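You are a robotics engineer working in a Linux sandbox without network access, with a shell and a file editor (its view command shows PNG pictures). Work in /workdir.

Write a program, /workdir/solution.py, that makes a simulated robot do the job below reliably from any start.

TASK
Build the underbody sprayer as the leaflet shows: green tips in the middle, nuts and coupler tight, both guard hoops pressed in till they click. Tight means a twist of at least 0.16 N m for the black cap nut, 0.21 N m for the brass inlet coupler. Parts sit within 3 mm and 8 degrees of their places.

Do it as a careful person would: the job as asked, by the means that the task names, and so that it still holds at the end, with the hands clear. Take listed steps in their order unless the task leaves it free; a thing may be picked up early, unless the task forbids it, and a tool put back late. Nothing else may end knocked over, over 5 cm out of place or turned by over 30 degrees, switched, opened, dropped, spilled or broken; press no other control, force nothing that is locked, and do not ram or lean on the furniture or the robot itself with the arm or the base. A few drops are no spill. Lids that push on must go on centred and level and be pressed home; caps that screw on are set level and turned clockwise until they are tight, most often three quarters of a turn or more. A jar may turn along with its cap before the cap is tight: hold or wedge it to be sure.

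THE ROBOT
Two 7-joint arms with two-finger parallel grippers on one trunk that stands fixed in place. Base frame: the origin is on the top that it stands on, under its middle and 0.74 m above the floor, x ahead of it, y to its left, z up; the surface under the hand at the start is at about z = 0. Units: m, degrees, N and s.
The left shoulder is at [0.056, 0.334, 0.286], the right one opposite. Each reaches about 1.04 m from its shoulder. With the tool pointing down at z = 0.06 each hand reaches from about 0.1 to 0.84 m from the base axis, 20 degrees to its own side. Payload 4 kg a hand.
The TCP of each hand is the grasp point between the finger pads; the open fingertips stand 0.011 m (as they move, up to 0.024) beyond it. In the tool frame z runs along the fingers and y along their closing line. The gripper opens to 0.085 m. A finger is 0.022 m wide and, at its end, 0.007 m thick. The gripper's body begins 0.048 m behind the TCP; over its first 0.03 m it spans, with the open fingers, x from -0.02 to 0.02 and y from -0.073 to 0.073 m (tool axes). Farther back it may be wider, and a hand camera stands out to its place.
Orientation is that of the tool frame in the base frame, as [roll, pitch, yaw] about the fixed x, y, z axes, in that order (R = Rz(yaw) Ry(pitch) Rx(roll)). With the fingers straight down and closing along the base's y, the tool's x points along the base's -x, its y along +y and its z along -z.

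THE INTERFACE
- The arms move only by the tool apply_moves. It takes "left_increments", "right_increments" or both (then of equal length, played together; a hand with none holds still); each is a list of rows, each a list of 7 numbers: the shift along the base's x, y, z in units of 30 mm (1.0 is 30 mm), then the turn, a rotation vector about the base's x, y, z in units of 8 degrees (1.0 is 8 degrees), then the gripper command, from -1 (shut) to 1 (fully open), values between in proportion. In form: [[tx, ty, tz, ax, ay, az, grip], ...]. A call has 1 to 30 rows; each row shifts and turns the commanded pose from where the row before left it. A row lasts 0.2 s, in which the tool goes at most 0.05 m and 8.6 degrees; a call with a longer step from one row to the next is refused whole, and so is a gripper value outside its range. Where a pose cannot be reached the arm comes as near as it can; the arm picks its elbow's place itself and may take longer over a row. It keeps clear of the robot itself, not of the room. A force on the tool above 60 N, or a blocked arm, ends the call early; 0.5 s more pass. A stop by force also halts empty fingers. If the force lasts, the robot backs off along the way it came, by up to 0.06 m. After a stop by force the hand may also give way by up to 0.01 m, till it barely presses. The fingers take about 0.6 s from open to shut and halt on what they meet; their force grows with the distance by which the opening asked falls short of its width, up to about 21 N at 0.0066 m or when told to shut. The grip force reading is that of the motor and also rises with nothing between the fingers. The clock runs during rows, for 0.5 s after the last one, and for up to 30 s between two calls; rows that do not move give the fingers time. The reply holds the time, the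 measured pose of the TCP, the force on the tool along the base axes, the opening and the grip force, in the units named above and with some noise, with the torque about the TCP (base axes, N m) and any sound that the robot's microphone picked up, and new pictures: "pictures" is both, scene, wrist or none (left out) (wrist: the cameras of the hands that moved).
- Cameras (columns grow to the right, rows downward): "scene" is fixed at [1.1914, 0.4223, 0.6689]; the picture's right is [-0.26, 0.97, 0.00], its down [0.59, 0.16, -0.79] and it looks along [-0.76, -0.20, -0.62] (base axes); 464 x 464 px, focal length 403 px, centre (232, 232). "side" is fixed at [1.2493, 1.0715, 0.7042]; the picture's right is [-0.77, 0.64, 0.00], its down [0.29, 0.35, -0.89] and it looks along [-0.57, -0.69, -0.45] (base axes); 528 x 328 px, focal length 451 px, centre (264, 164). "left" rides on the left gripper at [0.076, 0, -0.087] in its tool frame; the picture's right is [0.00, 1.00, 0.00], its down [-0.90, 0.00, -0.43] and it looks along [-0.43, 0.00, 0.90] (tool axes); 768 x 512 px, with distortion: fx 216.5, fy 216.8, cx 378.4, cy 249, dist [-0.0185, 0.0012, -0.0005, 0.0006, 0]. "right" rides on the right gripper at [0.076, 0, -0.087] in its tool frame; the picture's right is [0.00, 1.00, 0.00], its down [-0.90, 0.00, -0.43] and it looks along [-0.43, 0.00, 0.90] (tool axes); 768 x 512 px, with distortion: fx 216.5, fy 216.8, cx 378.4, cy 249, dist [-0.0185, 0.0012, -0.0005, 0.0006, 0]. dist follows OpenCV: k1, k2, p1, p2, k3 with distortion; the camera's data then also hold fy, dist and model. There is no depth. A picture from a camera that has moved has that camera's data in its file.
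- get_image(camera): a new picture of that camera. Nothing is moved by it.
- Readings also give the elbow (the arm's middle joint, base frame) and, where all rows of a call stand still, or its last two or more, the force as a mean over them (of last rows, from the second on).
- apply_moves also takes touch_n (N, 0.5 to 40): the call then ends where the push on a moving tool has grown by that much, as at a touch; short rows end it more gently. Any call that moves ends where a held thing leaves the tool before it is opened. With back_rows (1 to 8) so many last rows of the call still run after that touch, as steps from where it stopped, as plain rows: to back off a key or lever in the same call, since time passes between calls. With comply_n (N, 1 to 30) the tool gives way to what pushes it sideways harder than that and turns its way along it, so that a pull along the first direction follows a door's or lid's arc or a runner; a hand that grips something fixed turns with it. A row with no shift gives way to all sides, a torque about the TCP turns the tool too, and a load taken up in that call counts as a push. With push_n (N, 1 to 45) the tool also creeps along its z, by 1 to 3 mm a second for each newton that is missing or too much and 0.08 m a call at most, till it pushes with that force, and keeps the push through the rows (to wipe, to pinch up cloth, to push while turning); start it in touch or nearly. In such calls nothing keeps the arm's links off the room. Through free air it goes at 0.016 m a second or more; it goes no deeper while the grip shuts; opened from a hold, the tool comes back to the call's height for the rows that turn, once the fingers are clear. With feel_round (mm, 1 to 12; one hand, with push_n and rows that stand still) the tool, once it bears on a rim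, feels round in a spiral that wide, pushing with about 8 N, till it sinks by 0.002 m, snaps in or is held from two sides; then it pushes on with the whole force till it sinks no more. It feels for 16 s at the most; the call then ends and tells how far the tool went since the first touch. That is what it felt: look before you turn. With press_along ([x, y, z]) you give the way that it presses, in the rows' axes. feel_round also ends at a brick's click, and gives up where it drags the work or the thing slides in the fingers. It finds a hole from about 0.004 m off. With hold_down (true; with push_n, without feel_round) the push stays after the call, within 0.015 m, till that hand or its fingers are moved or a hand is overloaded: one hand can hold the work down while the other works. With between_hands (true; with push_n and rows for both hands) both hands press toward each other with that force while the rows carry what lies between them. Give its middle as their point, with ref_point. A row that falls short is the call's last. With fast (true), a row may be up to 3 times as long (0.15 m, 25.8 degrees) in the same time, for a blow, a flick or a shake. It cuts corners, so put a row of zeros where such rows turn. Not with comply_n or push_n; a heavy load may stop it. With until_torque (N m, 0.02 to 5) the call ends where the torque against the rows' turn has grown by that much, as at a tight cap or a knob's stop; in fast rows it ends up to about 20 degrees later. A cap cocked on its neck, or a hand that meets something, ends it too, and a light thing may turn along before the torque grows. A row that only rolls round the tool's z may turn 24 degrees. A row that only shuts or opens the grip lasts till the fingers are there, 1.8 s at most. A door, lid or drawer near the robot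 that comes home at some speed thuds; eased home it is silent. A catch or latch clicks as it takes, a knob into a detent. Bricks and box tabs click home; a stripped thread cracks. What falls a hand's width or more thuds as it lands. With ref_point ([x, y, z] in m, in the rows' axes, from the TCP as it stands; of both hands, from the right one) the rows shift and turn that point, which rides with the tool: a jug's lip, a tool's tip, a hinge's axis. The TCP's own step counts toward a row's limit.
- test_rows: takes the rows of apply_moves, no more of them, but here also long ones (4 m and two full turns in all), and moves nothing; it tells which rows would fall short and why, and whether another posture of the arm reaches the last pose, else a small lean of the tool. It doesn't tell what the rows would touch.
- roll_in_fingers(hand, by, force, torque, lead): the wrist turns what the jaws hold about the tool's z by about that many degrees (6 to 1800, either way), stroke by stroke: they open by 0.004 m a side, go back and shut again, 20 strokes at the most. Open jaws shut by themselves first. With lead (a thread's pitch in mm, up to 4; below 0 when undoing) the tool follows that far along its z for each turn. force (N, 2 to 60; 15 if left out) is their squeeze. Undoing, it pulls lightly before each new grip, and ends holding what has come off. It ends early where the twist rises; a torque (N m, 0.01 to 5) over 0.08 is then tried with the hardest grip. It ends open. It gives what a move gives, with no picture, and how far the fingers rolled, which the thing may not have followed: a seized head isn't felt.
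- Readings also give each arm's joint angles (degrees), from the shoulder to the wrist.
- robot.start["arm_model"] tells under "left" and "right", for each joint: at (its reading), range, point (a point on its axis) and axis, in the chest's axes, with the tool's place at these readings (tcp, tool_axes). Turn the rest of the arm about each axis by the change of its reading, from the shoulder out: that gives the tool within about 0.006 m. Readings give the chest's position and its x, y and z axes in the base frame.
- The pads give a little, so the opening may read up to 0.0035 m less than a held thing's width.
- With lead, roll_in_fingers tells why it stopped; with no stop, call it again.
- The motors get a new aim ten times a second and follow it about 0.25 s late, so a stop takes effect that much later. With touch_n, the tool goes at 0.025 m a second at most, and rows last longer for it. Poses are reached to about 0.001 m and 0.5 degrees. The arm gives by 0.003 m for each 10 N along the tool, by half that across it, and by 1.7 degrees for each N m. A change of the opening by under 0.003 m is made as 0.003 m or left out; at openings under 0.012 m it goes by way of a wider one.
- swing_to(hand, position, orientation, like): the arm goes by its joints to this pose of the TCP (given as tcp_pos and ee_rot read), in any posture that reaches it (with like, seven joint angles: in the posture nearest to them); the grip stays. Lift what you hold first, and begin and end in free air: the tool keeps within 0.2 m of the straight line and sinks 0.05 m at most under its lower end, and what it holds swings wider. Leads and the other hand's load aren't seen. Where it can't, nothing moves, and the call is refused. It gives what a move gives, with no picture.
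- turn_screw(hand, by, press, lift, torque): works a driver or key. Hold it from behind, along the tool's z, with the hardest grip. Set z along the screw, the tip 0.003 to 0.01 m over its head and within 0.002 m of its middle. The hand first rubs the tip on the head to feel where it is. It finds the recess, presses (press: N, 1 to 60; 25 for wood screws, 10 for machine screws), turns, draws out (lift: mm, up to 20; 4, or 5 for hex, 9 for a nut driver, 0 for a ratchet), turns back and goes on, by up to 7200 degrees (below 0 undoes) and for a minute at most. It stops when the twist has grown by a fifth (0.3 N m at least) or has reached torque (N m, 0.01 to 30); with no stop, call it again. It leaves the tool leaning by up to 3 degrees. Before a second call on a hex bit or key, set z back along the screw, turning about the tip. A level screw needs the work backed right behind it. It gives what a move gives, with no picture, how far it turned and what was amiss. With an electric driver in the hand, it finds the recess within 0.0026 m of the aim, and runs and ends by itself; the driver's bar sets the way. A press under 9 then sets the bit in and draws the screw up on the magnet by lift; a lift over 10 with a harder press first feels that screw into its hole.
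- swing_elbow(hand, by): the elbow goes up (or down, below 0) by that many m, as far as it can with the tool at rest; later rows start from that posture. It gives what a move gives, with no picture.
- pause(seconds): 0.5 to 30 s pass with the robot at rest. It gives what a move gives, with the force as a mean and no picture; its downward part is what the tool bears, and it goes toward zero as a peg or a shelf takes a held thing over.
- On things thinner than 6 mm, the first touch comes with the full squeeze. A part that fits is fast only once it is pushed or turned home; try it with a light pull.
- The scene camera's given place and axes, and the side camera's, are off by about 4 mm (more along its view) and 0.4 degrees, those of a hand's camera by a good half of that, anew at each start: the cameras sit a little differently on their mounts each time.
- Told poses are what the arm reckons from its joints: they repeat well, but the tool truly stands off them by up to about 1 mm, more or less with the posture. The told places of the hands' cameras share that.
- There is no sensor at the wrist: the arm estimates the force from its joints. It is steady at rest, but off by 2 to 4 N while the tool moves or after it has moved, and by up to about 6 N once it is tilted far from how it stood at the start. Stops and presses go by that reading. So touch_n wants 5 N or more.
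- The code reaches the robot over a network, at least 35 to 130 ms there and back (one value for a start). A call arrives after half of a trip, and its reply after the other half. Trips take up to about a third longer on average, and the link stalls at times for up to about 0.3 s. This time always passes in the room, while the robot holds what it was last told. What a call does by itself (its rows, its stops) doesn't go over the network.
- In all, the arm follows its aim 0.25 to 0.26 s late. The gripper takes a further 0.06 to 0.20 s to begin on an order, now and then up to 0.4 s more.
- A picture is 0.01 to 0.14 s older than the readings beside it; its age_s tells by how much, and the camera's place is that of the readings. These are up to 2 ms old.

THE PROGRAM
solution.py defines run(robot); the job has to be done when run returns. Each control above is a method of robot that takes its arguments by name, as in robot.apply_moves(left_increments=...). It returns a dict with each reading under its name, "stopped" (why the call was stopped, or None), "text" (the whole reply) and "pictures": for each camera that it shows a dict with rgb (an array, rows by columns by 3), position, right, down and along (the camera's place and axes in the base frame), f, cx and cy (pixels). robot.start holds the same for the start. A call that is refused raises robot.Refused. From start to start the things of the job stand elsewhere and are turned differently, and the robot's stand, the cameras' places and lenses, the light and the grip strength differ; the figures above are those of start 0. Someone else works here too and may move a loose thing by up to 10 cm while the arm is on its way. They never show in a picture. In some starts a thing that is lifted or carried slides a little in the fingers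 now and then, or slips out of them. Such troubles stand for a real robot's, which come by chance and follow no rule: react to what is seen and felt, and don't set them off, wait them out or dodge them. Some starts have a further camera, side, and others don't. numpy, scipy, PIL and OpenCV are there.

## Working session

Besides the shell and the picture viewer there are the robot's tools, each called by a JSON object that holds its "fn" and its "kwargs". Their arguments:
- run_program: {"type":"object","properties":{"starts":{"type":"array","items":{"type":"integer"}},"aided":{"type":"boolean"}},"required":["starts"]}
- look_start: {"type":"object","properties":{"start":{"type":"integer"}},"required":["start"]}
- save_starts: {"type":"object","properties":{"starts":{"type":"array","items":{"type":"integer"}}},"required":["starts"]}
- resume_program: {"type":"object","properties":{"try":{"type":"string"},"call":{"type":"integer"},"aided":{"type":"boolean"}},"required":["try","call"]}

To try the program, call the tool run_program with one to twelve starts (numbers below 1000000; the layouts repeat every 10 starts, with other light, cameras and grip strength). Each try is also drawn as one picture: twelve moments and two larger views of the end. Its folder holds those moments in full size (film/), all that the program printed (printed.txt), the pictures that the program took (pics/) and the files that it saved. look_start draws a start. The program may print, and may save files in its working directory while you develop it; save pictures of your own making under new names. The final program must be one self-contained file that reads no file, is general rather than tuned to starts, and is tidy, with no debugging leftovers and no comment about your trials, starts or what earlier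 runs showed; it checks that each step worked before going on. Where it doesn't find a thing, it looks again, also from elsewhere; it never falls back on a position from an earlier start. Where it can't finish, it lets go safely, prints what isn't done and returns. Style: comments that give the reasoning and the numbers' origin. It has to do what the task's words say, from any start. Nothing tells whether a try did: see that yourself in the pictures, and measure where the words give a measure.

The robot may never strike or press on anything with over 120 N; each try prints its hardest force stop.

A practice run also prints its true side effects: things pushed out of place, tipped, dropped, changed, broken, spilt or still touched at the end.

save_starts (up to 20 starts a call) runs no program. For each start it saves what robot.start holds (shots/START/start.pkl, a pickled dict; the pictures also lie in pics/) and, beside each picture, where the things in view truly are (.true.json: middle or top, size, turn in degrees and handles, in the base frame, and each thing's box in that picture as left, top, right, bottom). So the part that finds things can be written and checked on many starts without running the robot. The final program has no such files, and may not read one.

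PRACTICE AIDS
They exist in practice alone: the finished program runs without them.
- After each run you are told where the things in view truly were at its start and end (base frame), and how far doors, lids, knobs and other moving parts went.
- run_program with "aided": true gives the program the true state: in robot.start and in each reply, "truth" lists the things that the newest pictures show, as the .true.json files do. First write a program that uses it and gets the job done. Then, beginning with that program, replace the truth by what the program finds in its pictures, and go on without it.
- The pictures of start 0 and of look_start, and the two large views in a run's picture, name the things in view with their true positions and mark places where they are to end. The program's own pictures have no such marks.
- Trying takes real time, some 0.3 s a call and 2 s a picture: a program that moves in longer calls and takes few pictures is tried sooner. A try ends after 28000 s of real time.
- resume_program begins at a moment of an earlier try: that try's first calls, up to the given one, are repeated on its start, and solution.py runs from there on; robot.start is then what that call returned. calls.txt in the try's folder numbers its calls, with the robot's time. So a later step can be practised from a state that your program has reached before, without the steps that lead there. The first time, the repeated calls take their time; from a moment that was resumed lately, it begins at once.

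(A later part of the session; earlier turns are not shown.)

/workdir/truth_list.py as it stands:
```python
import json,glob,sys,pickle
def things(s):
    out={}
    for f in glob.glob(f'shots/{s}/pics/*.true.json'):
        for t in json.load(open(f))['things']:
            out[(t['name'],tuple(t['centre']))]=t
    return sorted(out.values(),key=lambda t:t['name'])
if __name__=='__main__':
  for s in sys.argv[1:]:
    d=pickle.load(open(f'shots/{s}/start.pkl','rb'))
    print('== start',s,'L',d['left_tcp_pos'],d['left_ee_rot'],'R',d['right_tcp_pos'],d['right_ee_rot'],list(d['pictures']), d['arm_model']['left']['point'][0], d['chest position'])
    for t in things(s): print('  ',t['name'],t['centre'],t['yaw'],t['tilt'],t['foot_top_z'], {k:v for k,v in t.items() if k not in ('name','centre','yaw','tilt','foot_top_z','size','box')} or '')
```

```bash
cd /workdir; python3 truth_list.py 10 11 13 16 17 19 | cut -c1-100
```

```text
== start 10 L [0.4384, 0.3212, 0.3193] [-179.9, 0.1, -180.0] R [0.3742, -0.0336, 0.3009] [179.9, 0.0
   black cap nut [0.666, 0.274, 0.017] -90.0 0 [0.004, 0.029] 
   black cap nut [0.716, 0.338, 0.013] 39.0 0 [0.0, 0.025] 
   black cap nut [0.651, 0.195, 0.017] -46.0 0 [0.004, 0.029] 
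   black cap nut [0.666, 0.118, 0.017] -90.0 0 [0.004, 0.029] 
   blue strainer [0.767, 0.335, 0.016] 61.0 0 [0.0, 0.031] 
   blue strainer [0.665, 0.332, 0.016] 132.0 0 [0.0, 0.031] 
   blue strainer [0.776, 0.191, 0.02] -173.0 0 [0.004, 0.035] 
   blue strainer [0.765, 0.246, 0.02] 151.0 0 [0.004, 0.035] 
   brass inlet coupler [0.565, 0.037, 0.016] -64.0 90 [0.0, 0.032] 
   green spray tip [0.722, 0.222, 0.016] -90.0 0 [0.005, 0.027] 
   green spray tip [0.756, 0.086, 0.015] -4.0 0 [0.004, 0.026] 
   orange guard hoop [0.137, 0.177, 0.053] -175.0 0 [0.004, 0.102] 
   red strainer [0.759, 0.003, 0.016] 93.0 0 [0.0, 0.031] 
   spray bar [0.39, 0.21, 0.039] 179.0 0 [0.0, 0.078] 
   yellow spray tip [0.722, 0.274, 0.016] -90.0 0 [0.005, 0.027] 
   yellow spray tip [0.722, 0.17, 0.016] -90.0 0 [0.005, 0.027] 
== start 11 L [0.3602, 0.286, 0.3659] [-180.0, 0.0, 180.0] R [0.3759, -0.0171, 0.3379] [180.0, 0.0, 
   black cap nut [0.635, 0.343, 0.013] 124.0 0 [0.0, 0.025] 
   black cap nut [0.652, 0.285, 0.017] 163.0 0 [0.004, 0.029] 
   black cap nut [0.666, 0.17, 0.017] -90.0 0 [0.004, 0.029] 
   black cap nut [0.666, 0.118, 0.017] -90.0 0 [0.004, 0.029] 
   blue strainer [0.778, 0.274, 0.02] -90.0 0 [0.004, 0.035] 
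   blue strainer [0.64, 0.23, 0.02] 53.0 0 [0.004, 0.035] 
   blue strainer [0.781, 0.328, 0.016] -93.0 0 [0.0, 0.031] 
   blue strainer [0.756, 0.181, 0.02] 62.0 0 [0.004, 0.035] 
   brass inlet coupler [0.571, 0.063, 0.016] 113.0 90 [0.0, 0.032] 
   green spray tip [0.734, 0.243, 0.012] -154.0 105 [0.001, 0.024] 
   green spray tip [0.743, 0.102, 0.015] 158.0 0 [0.004, 0.026] 
   orange guard hoop [0.138, 0.147, 0.053] 171.0 0 [0.004, 0.102] 
   red strainer [0.769, -0.004, 0.016] -65.0 0 [0.0, 0.031] 
   spray bar [0.405, 0.18, 0.039] -179.0 0 [0.0, 0.078] 
   yellow spray tip [0.743, 0.34, 0.011] 161.0 0 [0.0, 0.022] 
   yellow spray tip [0.722, 0.17, 0.016] -90.0 0 [0.005, 0.027] 
== start 13 L [0.4504, 0.3041, 0.3067] [180.0, 0.1, -180.0] R [0.4542, -0.0723, 0.3622] [179.9, 0.1,
   black cap nut [0.664, 0.265, 0.017] -88.0 0 [0.004, 0.029] 
   black cap nut [0.666, 0.213, 0.017] -88.0 0 [0.004, 0.029] 
   black cap nut [0.668, 0.161, 0.017] -88.0 0 [0.004, 0.029] 
   black cap nut [0.669, 0.109, 0.017] -88.0 0 [0.004, 0.029] 
   blue strainer [0.752, 0.263, 0.02] 4.0 0 [0.004, 0.035] 
   blue strainer [0.778, 0.216, 0.02] -88.0 0 [0.004, 0.035] 
   blue strainer [0.78, 0.164, 0.02] -88.0 0 [0.004, 0.035] 
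   blue strainer [0.781, 0.112, 0.02] -88.0 0 [0.004, 0.035] 
   brass inlet coupler [0.684, 0.005, 0.017] -97.0 88 [0.0, 0.034] 
   green spray tip [0.722, 0.214, 0.016] -88.0 0 [0.005, 0.027] 
   green spray tip [0.756, 0.053, 0.015] 22.0 0 [0.004, 0.026] 
   orange guard hoop [0.143, 0.173, 0.053] -167.0 0 [0.004, 0.102] 
   red strainer [0.778, 0.326, 0.016] 24.0 0 [0.0, 0.031] 
   spray bar [0.41, 0.117, 0.039] -177.0 0 [0.0, 0.078] 
   yellow spray tip [0.714, 0.279, 0.015] -168.0 66 [-0.001, 0.03] 
   yellow spray tip [0.724, 0.162, 0.016] -88.0 0 [0.005, 0.027] 
== start 16 L [0.4669, 0.2777, 0.3655] [180.0, -0.1, 180.0] R [0.4541, -0.0765, 0.351] [-180.0, 0.0,
   black cap nut [0.666, 0.274, 0.017] -90.0 0 [0.004, 0.029] 
   black cap nut [0.666, 0.222, 0.017] -90.0 0 [0.004, 0.029] 
   black cap nut [0.666, 0.17, 0.017] -90.0 0 [0.004, 0.029] 
   black cap nut [0.666, 0.118, 0.017] -90.0 0 [0.004, 0.029] 
   blue strainer [0.706, 0.33, 0.016] 89.0 0 [0.0, 0.031] 
   blue strainer [0.778, 0.222, 0.02] -90.0 0 [0.004, 0.035] 
   blue strainer [0.778, 0.17, 0.02] -90.0 0 [0.004, 0.035] 
   blue strainer [0.762, 0.132, 0.02] -152.0 0 [0.004, 0.035] 
   brass inlet coupler [0.707, 0.091, 0.02] 123.0 90 [-0.003, 0.043] 
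   green spray tip [0.739, 0.242, 0.012] 155.0 105 [-0.001, 0.026] 
   green spray tip [0.722, 0.119, 0.016] -90.0 0 [0.005, 0.027] 
   orange guard hoop [0.153, 0.158, 0.053] -171.0 0 [0.004, 0.102] 
   red strainer [0.776, 0.091, 0.02] 32.0 0 [0.004, 0.035] 
   spray bar [0.416, 0.072, 0.039] 176.0 0 [0.0, 0.078] 
   yellow spray tip [0.646, 0.341, 0.011] 131.0 0 [0.0, 0.022] 
   yellow spray tip [0.722, 0.17, 0.016] -90.0 0 [0.005, 0.027] 
== start 17 L [0.4092, 0.4756, 0.3579] [179.9, 0.2, -180.0] R [0.3739, -0.0376, 0.3294] [180.0, 0.0,
   black cap nut [0.576, 0.282, 0.017] -57.0 0 [0.004, 0.029] 
   black cap nut [0.566, 0.222, 0.017] -90.0 0 [0.004, 0.029] 
   black cap nut [0.566, 0.17, 0.017] -90.0 0 [0.004, 0.029] 
   black cap nut [0.566, 0.118, 0.017] -90.0 0 [0.004, 0.029] 
   blue strainer [0.678, 0.274, 0.02] -90.0 0 [0.004, 0.035] 
   blue strainer [0.662, 0.333, 0.016] 1.0 0 [0.0, 0.031] 
   blue strainer [0.553, 0.336, 0.016] 114.0 0 [0.0, 0.031] 
   blue strainer [0.613, 0.333, 0.016] 76.0 0 [0.0, 0.031] 
   brass inlet coupler [0.48, 0.062, 0.016] -20.0 90 [0.0, 0.032] 
   green spray tip [0.641, 0.225, 0.015] 109.0 0 [0.004, 0.026] 
   green spray tip [0.628, 0.098, 0.015] 108.0 0 [0.004, 0.026] 
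   orange guard hoop [0.043, 0.191, 0.053] -172.0 0 [0.004, 0.102] 
   red strainer [0.678, 0.066, 0.02] -90.0 0 [0.004, 0.035] 
   spray bar [0.295, 0.189, 0.039] -174.0 0 [0.0, 0.078] 
   yellow spray tip [0.622, 0.274, 0.016] -90.0 0 [0.005, 0.027] 
   yellow spray tip [0.622, 0.17, 0.016] -90.0 0 [0.005, 0.027] 
== start 19 L [0.4582, 0.4418, 0.2685] [-179.9, 0.0, -180.0] R [0.3757, 0.0047, 0.267] [-179.9, -0.1
   black cap nut [0.705, 0.328, 0.013] -89.0 0 [0.0, 0.025] 
   black cap nut [0.666, 0.222, 0.017] -90.0 0 [0.004, 0.029] 
   black cap nut [0.666, 0.17, 0.017] -90.0 0 [0.004, 0.029] 
   black cap nut [0.666, 0.118, 0.017] -90.0 0 [0.004, 0.029] 
   blue strainer [0.75, 0.328, 0.016] 102.0 0 [0.0, 0.031] 
   blue strainer [0.756, 0.24, 0.02] 12.0 0 [0.004, 0.035] 
   blue strainer [0.77, 0.005, 0.009] 166.0 83 [-0.007, 0.024] 
   blue strainer [0.778, 0.118, 0.02] -90.0 0 [0.004, 0.035] 
   brass inlet coupler [0.541, 0.059, 0.016] 167.0 90 [0.0, 0.032] 
   green spray tip [0.722, 0.222, 0.016] -90.0 0 [0.005, 0.027] 
   green spray tip [0.742, 0.089, 0.015] 19.0 0 [0.004, 0.026] 
   orange guard hoop [0.152, 0.185, 0.053] 174.0 0 [0.004, 0.102] 
   red strainer [0.655, 0.342, 0.016] 137.0 0 [0.0, 0.031] 
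   spray bar [0.404, 0.199, 0.039] 172.0 0 [0.0, 0.078] 
   yellow spray tip [0.722, 0.274, 0.016] -90.0 0 [0.005, 0.027] 
   yellow spray tip [0.722, 0.17, 0.016] -90.0 0 [0.005, 0.027] 
```

{"fn": "look_start", "kwargs": {"start": 6}}

```text
time_s: 0.0
left_tcp_pos: [0.376, 0.266, 0.342]
left_ee_rot: [-179.9, 0.0, -179.9]
left_ft_force: [0.0, 0.0, 0.0]
left_moment: [0.0, 0.0, 0.0]
left_grip_width: 0.0851
left_gripper_force: 0.1
left_joint angles: [122.0, -33.8, 71.8, 99.8, 31.9, 91.7, 127.4]
left_elbow: [0.1902, 0.5188, 0.6392]
right_tcp_pos: [0.4446, -0.1166, 0.3337]
right_ee_rot: [180.0, 0.0, -180.0]
right_ft_force: [0.0, 0.0, 0.0]
right_moment: [0.0, 0.0, 0.0]
right_grip_width: 0.0851
right_gripper_force: 0.1
right_joint angles: [9.7, 20.2, -28.1, 79.3, 9.4, 82.8, 142.4]
right_elbow: [0.202, -0.3119, 0.6819]
chest position: [0.0002, 0.0001, 0.286]
chest axes: [[1.0, 0.0, 0.0], [0.0, 1.0, 0.0], [0.0, 0.0, 1.0]]
pictures: runs/002_start6/pics/000_scene.png, runs/002_start6/pics/000_right.png, runs/002_start6/pics/000_left.png, runs/002_start6/pics/000_side.png
```

View /workdir/runs/002_start6/pics/000_right.png

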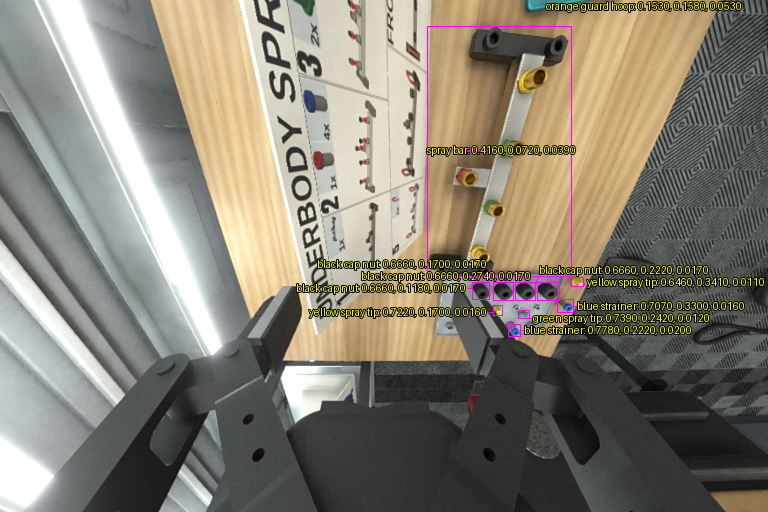

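View /workdir/runs/002_start6/pics/000_left.png

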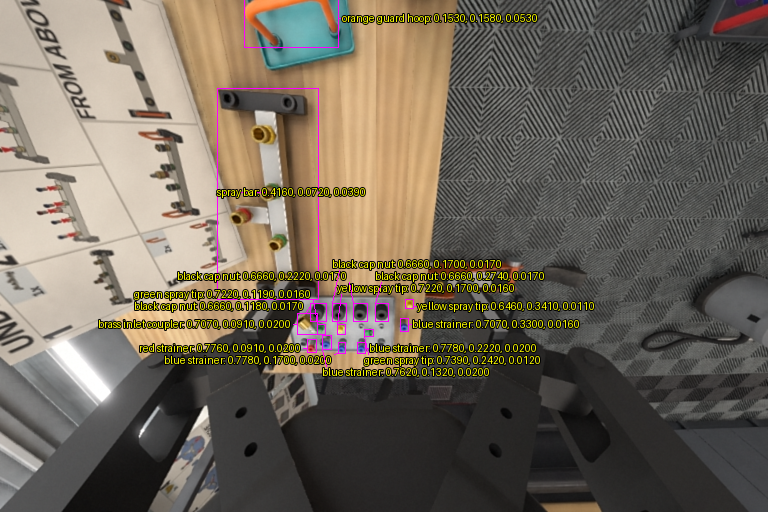

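```bash
cd /workdir; mkdir -p dev; cat > dev/xlib.py <<'E'
import numpy as np, pickle, time
from scipy.spatial.transform import Rotation as Rot
def Rof(e): return Rot.from_euler('xyz', e, degrees=True).as_matrix()
def Rz(d): return Rot.from_euler('z', d, degrees=True).as_matrix()
def Ry(d): return Rot.from_euler('y', d, degrees=True).as_matrix()
def Rx(d): return Rot.from_euler('x', d, degrees=True).as_matrix()
DOWN = Rof([180,0,180])
CAMP = np.array([0.076,0,-0.087])
class X:
    def __init__(s, robot):
        s.r=robot; s.last=robot.start; s.grip={'left':1.0,'right':1.0}; s.n=0
    def pos(s,h='left'): return np.array(s.last[h+'_tcp_pos'])
    def rot(s,h='left'): return Rof(s.last[h+'_ee_rot'])
    def show(s,tag,h='left'):
        l=s.last
        print(tag,'t',l['time_s'],'p',l[h+'_tcp_pos'],'r',l[h+'_ee_rot'],'F',l[h+'_ft_force'],'M',l[h+'_moment'],'w',l[h+'_grip_width'],'gf',l[h+'_gripper_force'],'J',l[h+'_joint angles'],'STOP',l['stopped'])
        keys=set(l.keys())
        for line in l['text'].split('\n'):
            k=line.split(':')[0]
            if not (k.startswith('left_') or k.startswith('right_') or k.startswith('chest') or k=='time_s'): print('     >',line[:400])
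    def go(s,p=None,R=None,h='left',g=None,step=0.04,astep=8.0,hold=0,tag='go',**kw):
        if g is not None: s.grip[h]=g
        p0=s.pos(h);R0=s.rot(h)
        p=p0 if p is None else np.array(p,float); R=R0 if R is None else R
        d=p-p0; rv=Rot.from_matrix(R@R0.T).as_rotvec(degrees=True)
        n=int(max(1,np.ceil(np.linalg.norm(d)/step),np.ceil(np.linalg.norm(rv)/astep)))
        rows=[list(d/n/0.03)+list(rv/n/8)+[s.grip[h]]]*n+[[0]*6+[s.grip[h]]]*hold
        while rows:
            s.last=s.r.apply_moves(**{h+'_increments':[[float(x) for x in r] for r in rows[:30]]},**kw); rows=rows[30:]
            if s.last['stopped']: break
        s.show(tag,h); return s.last
    def rows(s,rows,h='left',tag='rows',**kw):
        s.last=s.r.apply_moves(**{h+'_increments':[[float(x) for x in r] for r in rows]},**kw); s.grip[h]=rows[-1][6]; s.show(tag,h); return s.last
    def snap(s,name,cam='left'):
        r=s.r.get_image(camera=cam)
        d=dict(r['pictures'][cam]); d['read']={k:v for k,v in s.last.items() if k not in('pictures','text','truth')}; d['truth']=r.get('truth')
        pickle.dump(d,open(name+'.pkl','wb'))
        from PIL import Image
        Image.fromarray(d['rgb']).save(name+'.png')
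        return d
    def cam_at(s,c,R,h='left',**kw):
        return s.go(np.array(c)-R@CAMP,R,h=h,**kw)
E
cat > dev/e1.py <<'E'
def run(robot):
    x=X(robot)
    print(dir(robot))
    x.go([0.37,-0.35,0.4],h='right')
    # leaflet
    R=Rx(-35)@Rz(-90)@DOWN
    x.go([0.38,0.25,0.3],Rz(-90)@DOWN)
    x.cam_at([0.40,0.15,0.30],R); x.snap('leaf1')
    x.cam_at([0.48,0.09,0.26],R); x.snap('leaf2')
    x.cam_at([0.32,0.09,0.26],R); x.snap('leaf3')
    x.go([0.38,0.25,0.3],Rz(-90)@DOWN)
    R=Ry(25.6)@DOWN
    x.go([0.38,0.25,0.3],DOWN)
    x.cam_at([0.39,0.21,0.3],R); x.snap('bar1')
    x.cam_at([0.70,0.17,0.25],R); x.snap('tray1')
    x.go([0.70,0.27,0.09],DOWN); x.snap('tray2')
    x.go([0.70,0.12,0.09],DOWN); x.snap('tray3')
    x.go([0.58,0.06,0.09],DOWN); x.snap('coup1')
    x.go([0.56,0.21,0.14],DOWN); x.snap('bar2')
    x.go([0.42,0.21,0.12],DOWN); x.snap('bar3')
    x.go([0.30,0.21,0.14],DOWN); x.snap('bar4')
    x.go([0.30,0.21,0.22],Rz(-90)@DOWN);
    x.go([0.16,0.17,0.20],Rz(-90)@DOWN); x.snap('hoop1')
E
cat dev/xlib.py dev/e1.py > solution.py
```

```text
(no output)
```

{"fn": "run_program", "kwargs": {"starts": [0], "aided": true}}

```text
start 0: the program ran to its end; ended at 37 s after 29 calls; force stops 0; side effects: door section3 is still touched; picture: runs/003_start0/film.png
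truly, at the start (base frame, m): spray bar middle [0.39, 0.21, 0.039], turned 179.0 degrees; blue strainer middle [0.767, 0.335, 0.016], turned 61.0 degrees; yellow spray tip middle [0.722, 0.274, 0.016], turned -90.0 degrees; blue strainer middle [0.665, 0.332, 0.016], turned 132.0 degrees; green spray tip middle [0.722, 0.222, 0.016], turned -90.0 degrees; blue strainer middle [0.776, 0.191, 0.02], turned -173.0 degrees; green spray tip middle [0.756, 0.086, 0.015], turned -4.0 degrees; blue strainer middle [0.765, 0.246, 0.02], turned 151.0 degrees; yellow spray tip middle [0.722, 0.17, 0.016], turned -90.0 degrees; red strainer middle [0.759, 0.003, 0.016], turned 93.0 degrees; black cap nut middle [0.666, 0.274, 0.017], turned -90.0 degrees; black cap nut middle [0.716, 0.338, 0.013], turned 39.0 degrees; black cap nut middle [0.651, 0.195, 0.017], turned -46.0 degrees; black cap nut middle [0.666, 0.118, 0.017], turned -90.0 degrees; brass inlet coupler middle [0.565, 0.037, 0.016], turned -64.0 degrees; orange guard hoop middle [0.137, 0.177, 0.053], turned -175.0 degrees
truly, at the end (base frame, m): spray bar middle [0.39, 0.21, 0.039], turned 179.0 degrees; blue strainer middle [0.767, 0.335, 0.016], turned 61.0 degrees; yellow spray tip middle [0.722, 0.274, 0.016], turned -90.0 degrees; blue strainer middle [0.665, 0.332, 0.016], turned 132.0 degrees; green spray tip middle [0.722, 0.222, 0.016], turned -90.0 degrees; blue strainer middle [0.776, 0.191, 0.02], turned -173.0 degrees; green spray tip middle [0.756, 0.086, 0.015], turned -4.0 degrees; blue strainer middle [0.765, 0.246, 0.02], turned 151.0 degrees; yellow spray tip middle [0.722, 0.17, 0.016], turned -90.0 degrees; red strainer middle [0.759, 0.003, 0.016], turned 93.0 degrees; black cap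 nut middle [0.666, 0.274, 0.017], turned -90.0 degrees; black cap nut middle [0.716, 0.338, 0.013], turned 39.0 degrees; black cap nut middle [0.651, 0.195, 0.017], turned -46.0 degrees; black cap nut middle [0.666, 0.118, 0.017], turned -90.0 degrees; brass inlet coupler middle [0.565, 0.037, 0.016], turned -64.0 degrees; orange guard hoop middle [0.137, 0.177, 0.053], turned -175.0 degrees
 gf 0.1 J [-11.4, 64.7, -47.9, 54.0, 43.7, 76.4, 153.4] STOP None
     > left joints allow a turn about the tool's z of: [30.0, -360.0]
     > the right upper arm leant on something, up to 20 N
     > stops so far: 1
go t 25.8 p [0.701, 0.1204, 0.0903] r [179.7, 0.1, 180.0] F [0.1, 1.4, 1.8] M [-0.18, 0.02, 0.06] w 0.0852 gf 0.2 J [5.6, 68.1, -45.4, 42.3, 42.4, 80.8, 145.4] STOP None
     > left joints allow a turn about the tool's z of: [30.0, -350.0]
     > the right upper arm leant on something, up to 14 N
     > stops so far: 1
go t 27.7 p [0.579, 0.0597, 0.0898] r [-179.7, 0.1, 179.9] F [-1.5, 1.5, 1.4] M [-0.22, -0.19, -0.04] w 0.0852 gf 0.0 J [5.5, 58.1, -47.9, 71.6, 42.7, 67.8, 125.3] STOP None
     > left joints allow a turn about the tool's z of: [60.0, -360.0]
     > the right upper arm leant on something, up to 16 N
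     > stops so far: 1
go t 29.3 p [0.5603, 0.2101, 0.1404] r [-179.8, 0.2, -179.8] F [-2.4, 0.0, 1.2] M [-0.05, -0.3, -0.03] w 0.0852 gf 0.1 J [-14.9, 47.7, -52.1, 85.6, 39.6, 66.1, 135.5] STOP None
     > left joints allow a turn about the tool's z of: [50.0, -360.0]
     > the right upper arm leant on something, up to 19 N
     > stops so far: 1
go t 30.9 p [0.4202, 0.2104, 0.1199] r [179.8, 0.2, -179.7] F [0.4, 0.9, 0.8] M [-0.11, 0.21, 0.0] w 0.0852 gf 0.2 J [-18.7, 36.4, -54.3, 113.7, 39.2, 50.3, 122.7] STOP None
     > left joints allow a turn about the tool's z of: [80.0, -360.0]
     > the right upper arm leant on something, up to 16 N
     > stops so far: 1
go t 32.5 p [0.2993, 0.2098, 0.1398] r [179.8, 0.0, 179.8] F [-0.3, -0.2, 0.8] M [-0.03, -0.08, -0.04] w 0.0852 gf 0.0 J [-24.3, 22.9, -64.4, 130.6, 30.9, 43.5, 118.5] STOP None
     > left joints allow a turn about the tool's z of: [120.0, -340.0]
     > the right upper arm leant on something, up to 16 N
     > stops so far: 1
go t 35.7 p [0.3012, 0.2094, 0.2205] r [-179.8, -0.1, 89.9] F [-0.5, 0.4, 0.4] M [-0.05, -0.13, -0.05] w 0.0852 gf 0.1 J [-31.6, 54.8, -113.1, 121.2, 48.5, 88.7, 173.6] STOP None
     > left joints allow a turn about the tool's z of: [20.0, -360.0]
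     > the right upper arm leant on something, up to 15 N
     > stops so far: 1
go t 37.2 p [0.1596, 0.171, 0.1994] r [179.9, -0.3, 90.1] F [1.0, 0.2, 0.3] M [0.09, 0.14, 0.06] w 0.0852 gf 0.1 J [-13.4, 45.1, -117.9, 134.7, 40.3, 75.2, 143.9] STOP None
     > left joints allow a turn about the tool's z of: [70.0, -360.0]
     > the right upper arm leant on something, up to 14 N
     > stops so far: 1
```

```bash
cd /workdir; ls runs/003_start0 runs/003_start0/*/; head -30 runs/003_start0/printed.txt | cut -c1-400; cat runs/003_start0/calls.txt | head -10
```

```text
runs/003_start0:
bar1.pkl
bar1.png
bar2.pkl
bar2.png
bar3.pkl
bar3.png
bar4.pkl
bar4.png
calls.txt
coup1.pkl
coup1.png
film
film.png
hoop1.pkl
hoop1.png
leaf1.pkl
leaf1.png
leaf2.pkl
leaf2.png
leaf3.pkl
leaf3.png
pics
printed.txt
solution.py
tray1.pkl
tray1.png
tray2.pkl
tray2.png
tray3.pkl
tray3.png

runs/003_start0/film/:
00_0s.png
01_7s.png
02_7s.png
03_12s.png
04_18s.png
05_18s.png
06_24s.png
07_24s.png
08_29s.png
09_36s.png
10_36s.png
11_37s.png

runs/003_start0/pics/:
000_left.json
000_left.png
000_right.json
000_right.png
000_scene.json
000_scene.png
000_side.json
000_side.png
005_left.json
005_left.png
007_left.json
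007_left.png
010_left.json
010_left.png
015_left.json
015_left.png
017_left.json
017_left.png
020_left.json
020_left.png
022_left.json
022_left.png
024_left.json
024_left.png
027_left.json
027_left.png
029_left.json
029_left.png
031_left.json
031_left.png
035_left.json
035_left.png
['Refused', '__class__', '__delattr__', '__dict__', '__dir__', '__doc__', '__eq__', '__firstlineno__', '__format__', '__ge__', '__getattr__', '__getattribute__', '__getstate__', '__gt__', '__hash__', '__init__', '__init_subclass__', '__le__', '__lt__', '__module__', '__ne__', '__new__', '__reduce__', '__reduce_ex__', '__repr__', '__setattr__', '__sizeof__', '__static_attributes__', '__str__', '__s
go t 3.9 p [0.3706, -0.1822, 0.335] r [179.8, 0.7, -179.7] F [-0.7, 0.7, 0.9] M [-0.18, -0.07, -0.08] w 0.0852 gf 0.0 J [-36.4, 20.3, -82.9, 95.2, 20.7, 82.1, 131.5] STOP stopped in row 6 (right hand): the arm was blocked; the commanded pose is now the measured one
     > right joints allow a turn about the tool's z of: [320.0, -90.0]
     > the right upper arm leant on something, up to 33 N
     > stops so far: 1
     > stopped in row 6 (right hand): the arm was blocked; the commanded pose is now the measured one
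go t 6.8 p [0.3815, 0.2524, 0.2971] r [179.8, 0.2, 93.9] F [0.1, 0.0, 1.6] M [-0.12, 0.11, 0.04] w 0.0852 gf 0.1 J [-28.8, 66.8, -128.0, 102.9, 55.1, 117.5, 175.1] STOP None
     > left hand out of reach, approached as far as the arm can: row 12 (row 12: joint 6, 7 at its end (1 is at the shoulder); short by 0.003 m and 4.0 degrees)
     > left joints allow a turn about the tool's z of: [0.0, -360.0]
     > the right upper arm leant on something, up to 15 N
     > stops so far: 1
go t 8.6 p [0.3998, 0.0374, 0.2732] r [-179.9, 34.5, 89.9] F [-0.3, 1.3, 1.4] M [-0.12, 0.08, -0.01] w 0.0852 gf 0.1 J [-17.1, 81.7, -129.0, 108.1, 72.8, 89.1, 170.9] STOP None
     > left joints allow a turn about the tool's z of: [10.0, -360.0]
     > the right upper arm leant on something, up to 14 N
     > stops so far: 1
go t 10.5 p [0.4543, -0.0039, 0.245] r [180.0, 35.3, 89.9] F [-1.0, 3.0, 1.5] M [-0.32, -0.1, 0.2] w 0.0852 gf 0.1 J [0.2, 97.5, -145.3, 100.3, 92.8, 110.6, 175.5] STOP None
     > left hand out of reach, approached as far as the arm can: row 3 (row 3: joint 7 at its end (1 is at the shoulder); short by 0.035 m and 0.0 degrees)
     > left joints allow a turn about the tool's z of: [0.0, -350.0]
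     > the right upper arm leant on something, up to 13 N
     > stops so far: 1
go t 12.2 p [0.3196, -0.0214, 0.2311] r [-180.0, 34.9, 90.4] F [-1.6, 3.5, 1.9] M [-0.17, -0.02, 0.1] w 0.0852 gf 0.0 J [-0.1, 89.3, -133.7, 120.6, 85.2, 97.4, 148.4] STOP None
     > left joints allow a turn about the tool's z of: [20.0, -360.0]
     > the right upper arm leant on something, up to 16 N
     > stops so far: 1
go t 14.7 p [0.3764, 0.2341, 0.2961] r [-179.9, 2.1, 90.0] F [-0.2, -0.8, 2.0] M [0.09, 0.07, -0.01] w 0.0852 gf 0.1 J [-26.0, 68.3, -129.8, 103.3, 55.3, 117.5, 175.4] STOP None
     > left hand out of reach, approached as far as the arm can: row 8 (row 8: joint 6, 7 at its end (1 is at the shoulder); short by 0.017 m and 2.0 degrees)
     > left joints allow a turn about the tool's z of: [0.0, -360.0]
     > the right upper arm leant on something, up to 16 N
     > stops so far: 1
go t 17.9 p [0.3801, 0.249, 0.3001] r [-179.9, 0.0, -179.8] F [-0.1, 0.5, 2.0] M [-0.01, -0.01, -0.07] w 0.0852 gf 0.1 J [-43.7, 44.3, -106.6, 102.1, 42.0, 92.5, 113.2] STOP None
1 3.9 s apply_moves
2 6.8 s apply_moves
3 8.6 s apply_moves
4 8.7 s get_image
5 10.5 s apply_moves
6 10.6 s get_image
7 12.2 s apply_moves
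8 12.3 s get_image
9 14.7 s apply_moves
10 17.9 s apply_moves
```

View /workdir/runs/003_start0/film.png

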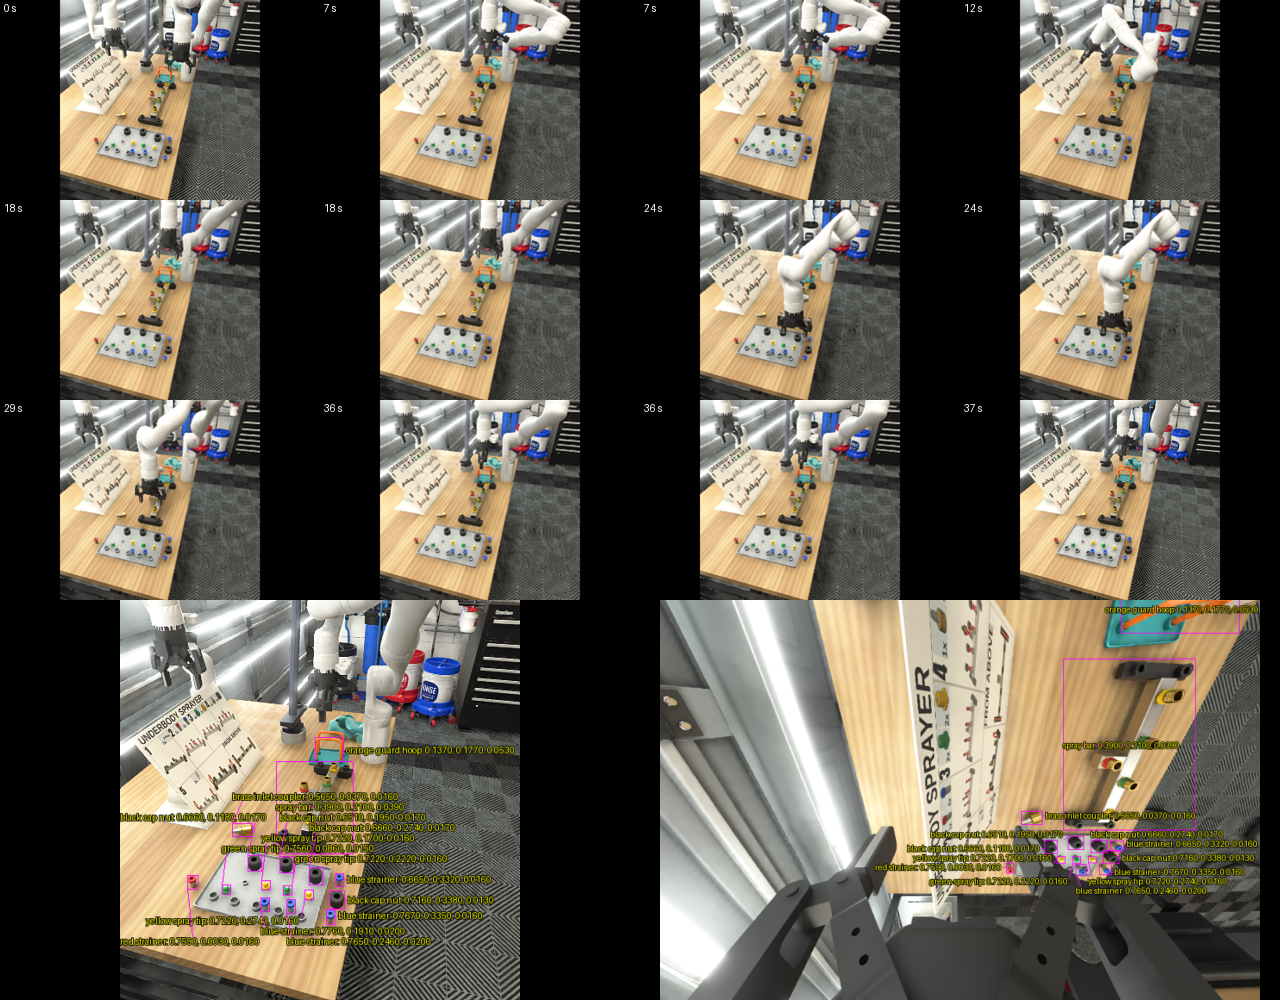

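```bash
cd /workdir; python3 -c "
from PIL import Image
for n in ['leaf1','leaf2','leaf3']:
    im=Image.open(f'runs/003_start0/{n}.png').rotate(180); im=im.resize((1536,1024),Image.LANCZOS); im.save(f'v/{n}.png')
"
```

```text
(no output)
```

View /workdir/v/leaf1.png

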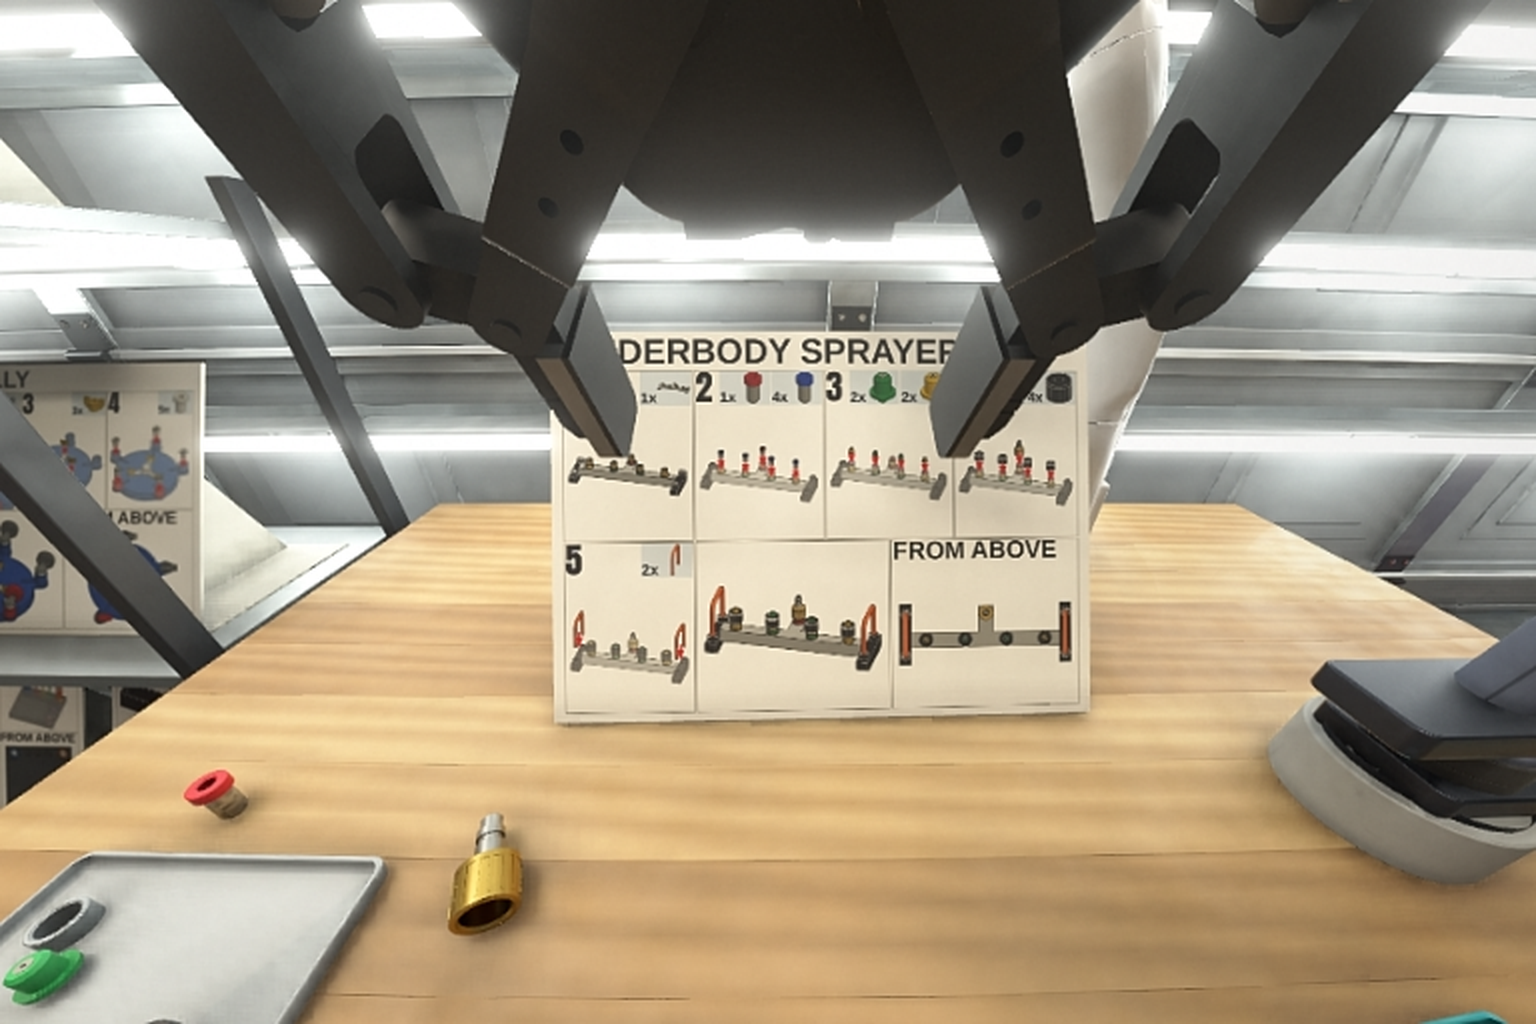

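View /workdir/v/leaf3.png

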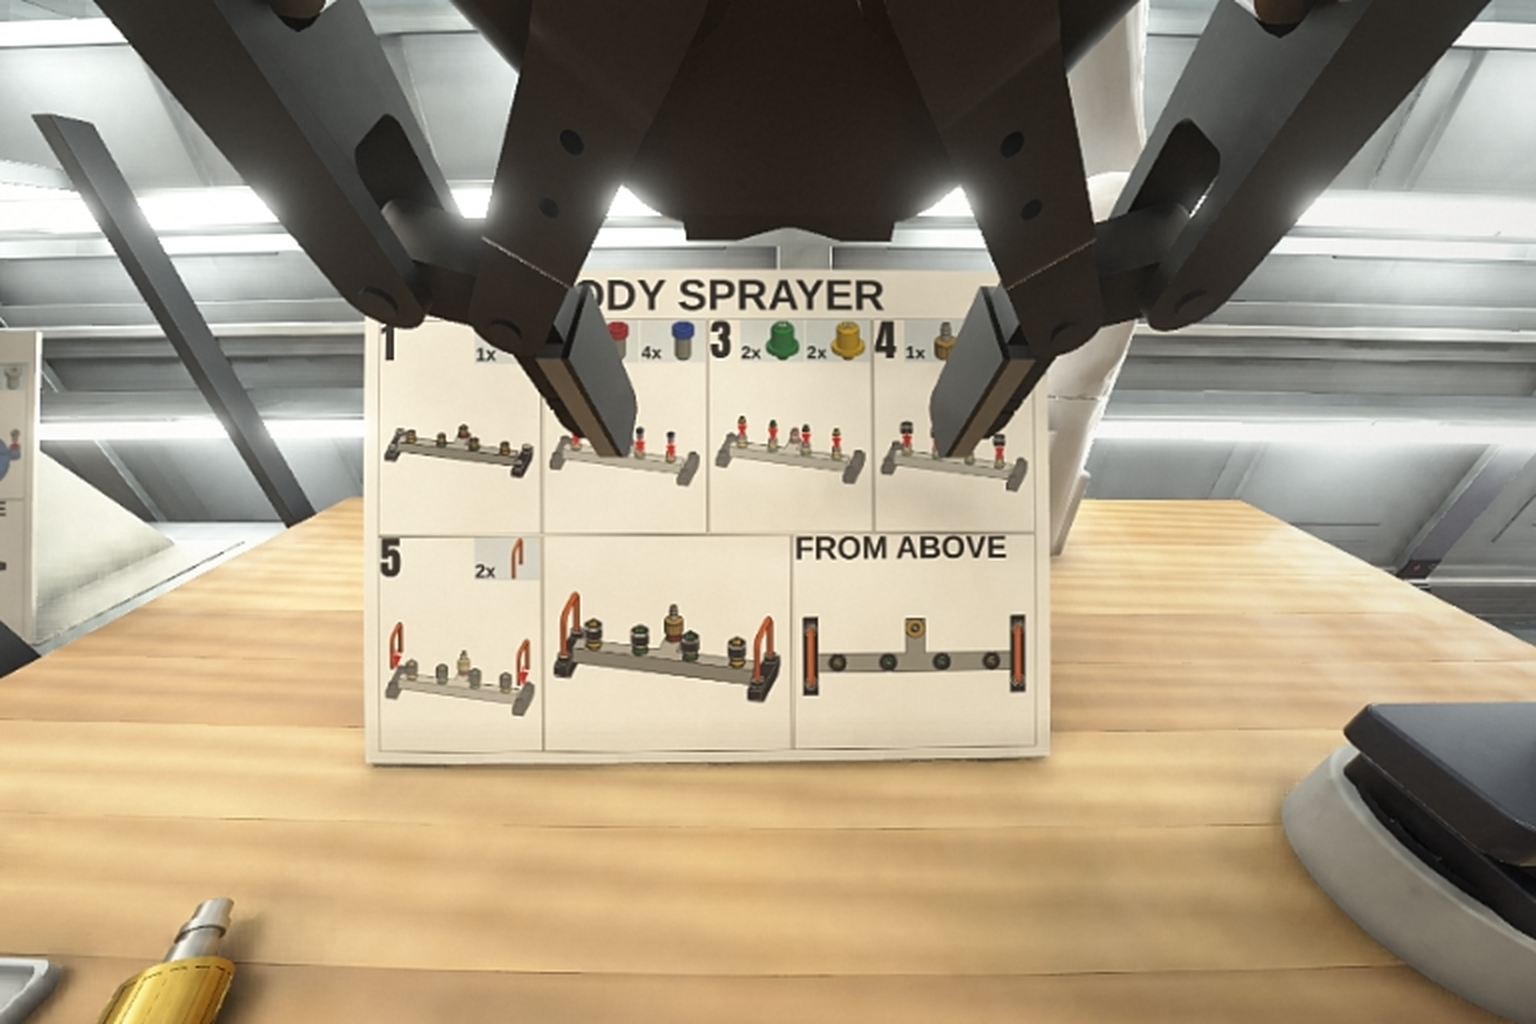

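```bash
cd /workdir; cat > dev/mont.py <<'E'
import sys
from PIL import Image
def mont(files,out,cols=2,scale=1.0,crop=None):
    ims=[Image.open(f).convert('RGB') for f in files]
    if crop: ims=[i.crop(crop) for i in ims]
    ims=[i.resize((int(i.size[0]*scale),int(i.size[1]*scale)),Image.LANCZOS) for i in ims]
    W=max(i.size[0] for i in ims);H=max(i.size[1] for i in ims)
    rows=(len(ims)+cols-1)//cols
    o=Image.new('RGB',(W*cols,H*rows))
    for k,i in enumerate(ims): o.paste(i,((k%cols)*W,(k//cols)*H))
    o.save(out)
if __name__=='__main__':
    out,cols,scale,crop=sys.argv[1:5]
    mont(sys.argv[5:],out,int(cols),float(scale),None if crop=='-' else tuple(map(int,crop.split(','))))
E
r=runs/003_start0; python3 dev/mont.py v/a.png 2 1.7 130,0,650,380 $r/bar1.png $r/tray1.png $r/tray2.png $r/tray3.png;  python3 dev/mont.py v/b.png 2 1.7 130,0,650,380 $r/bar2.png $r/bar3.png $r/bar4.png $r/hoop1.png
```

```text
(no output)
```

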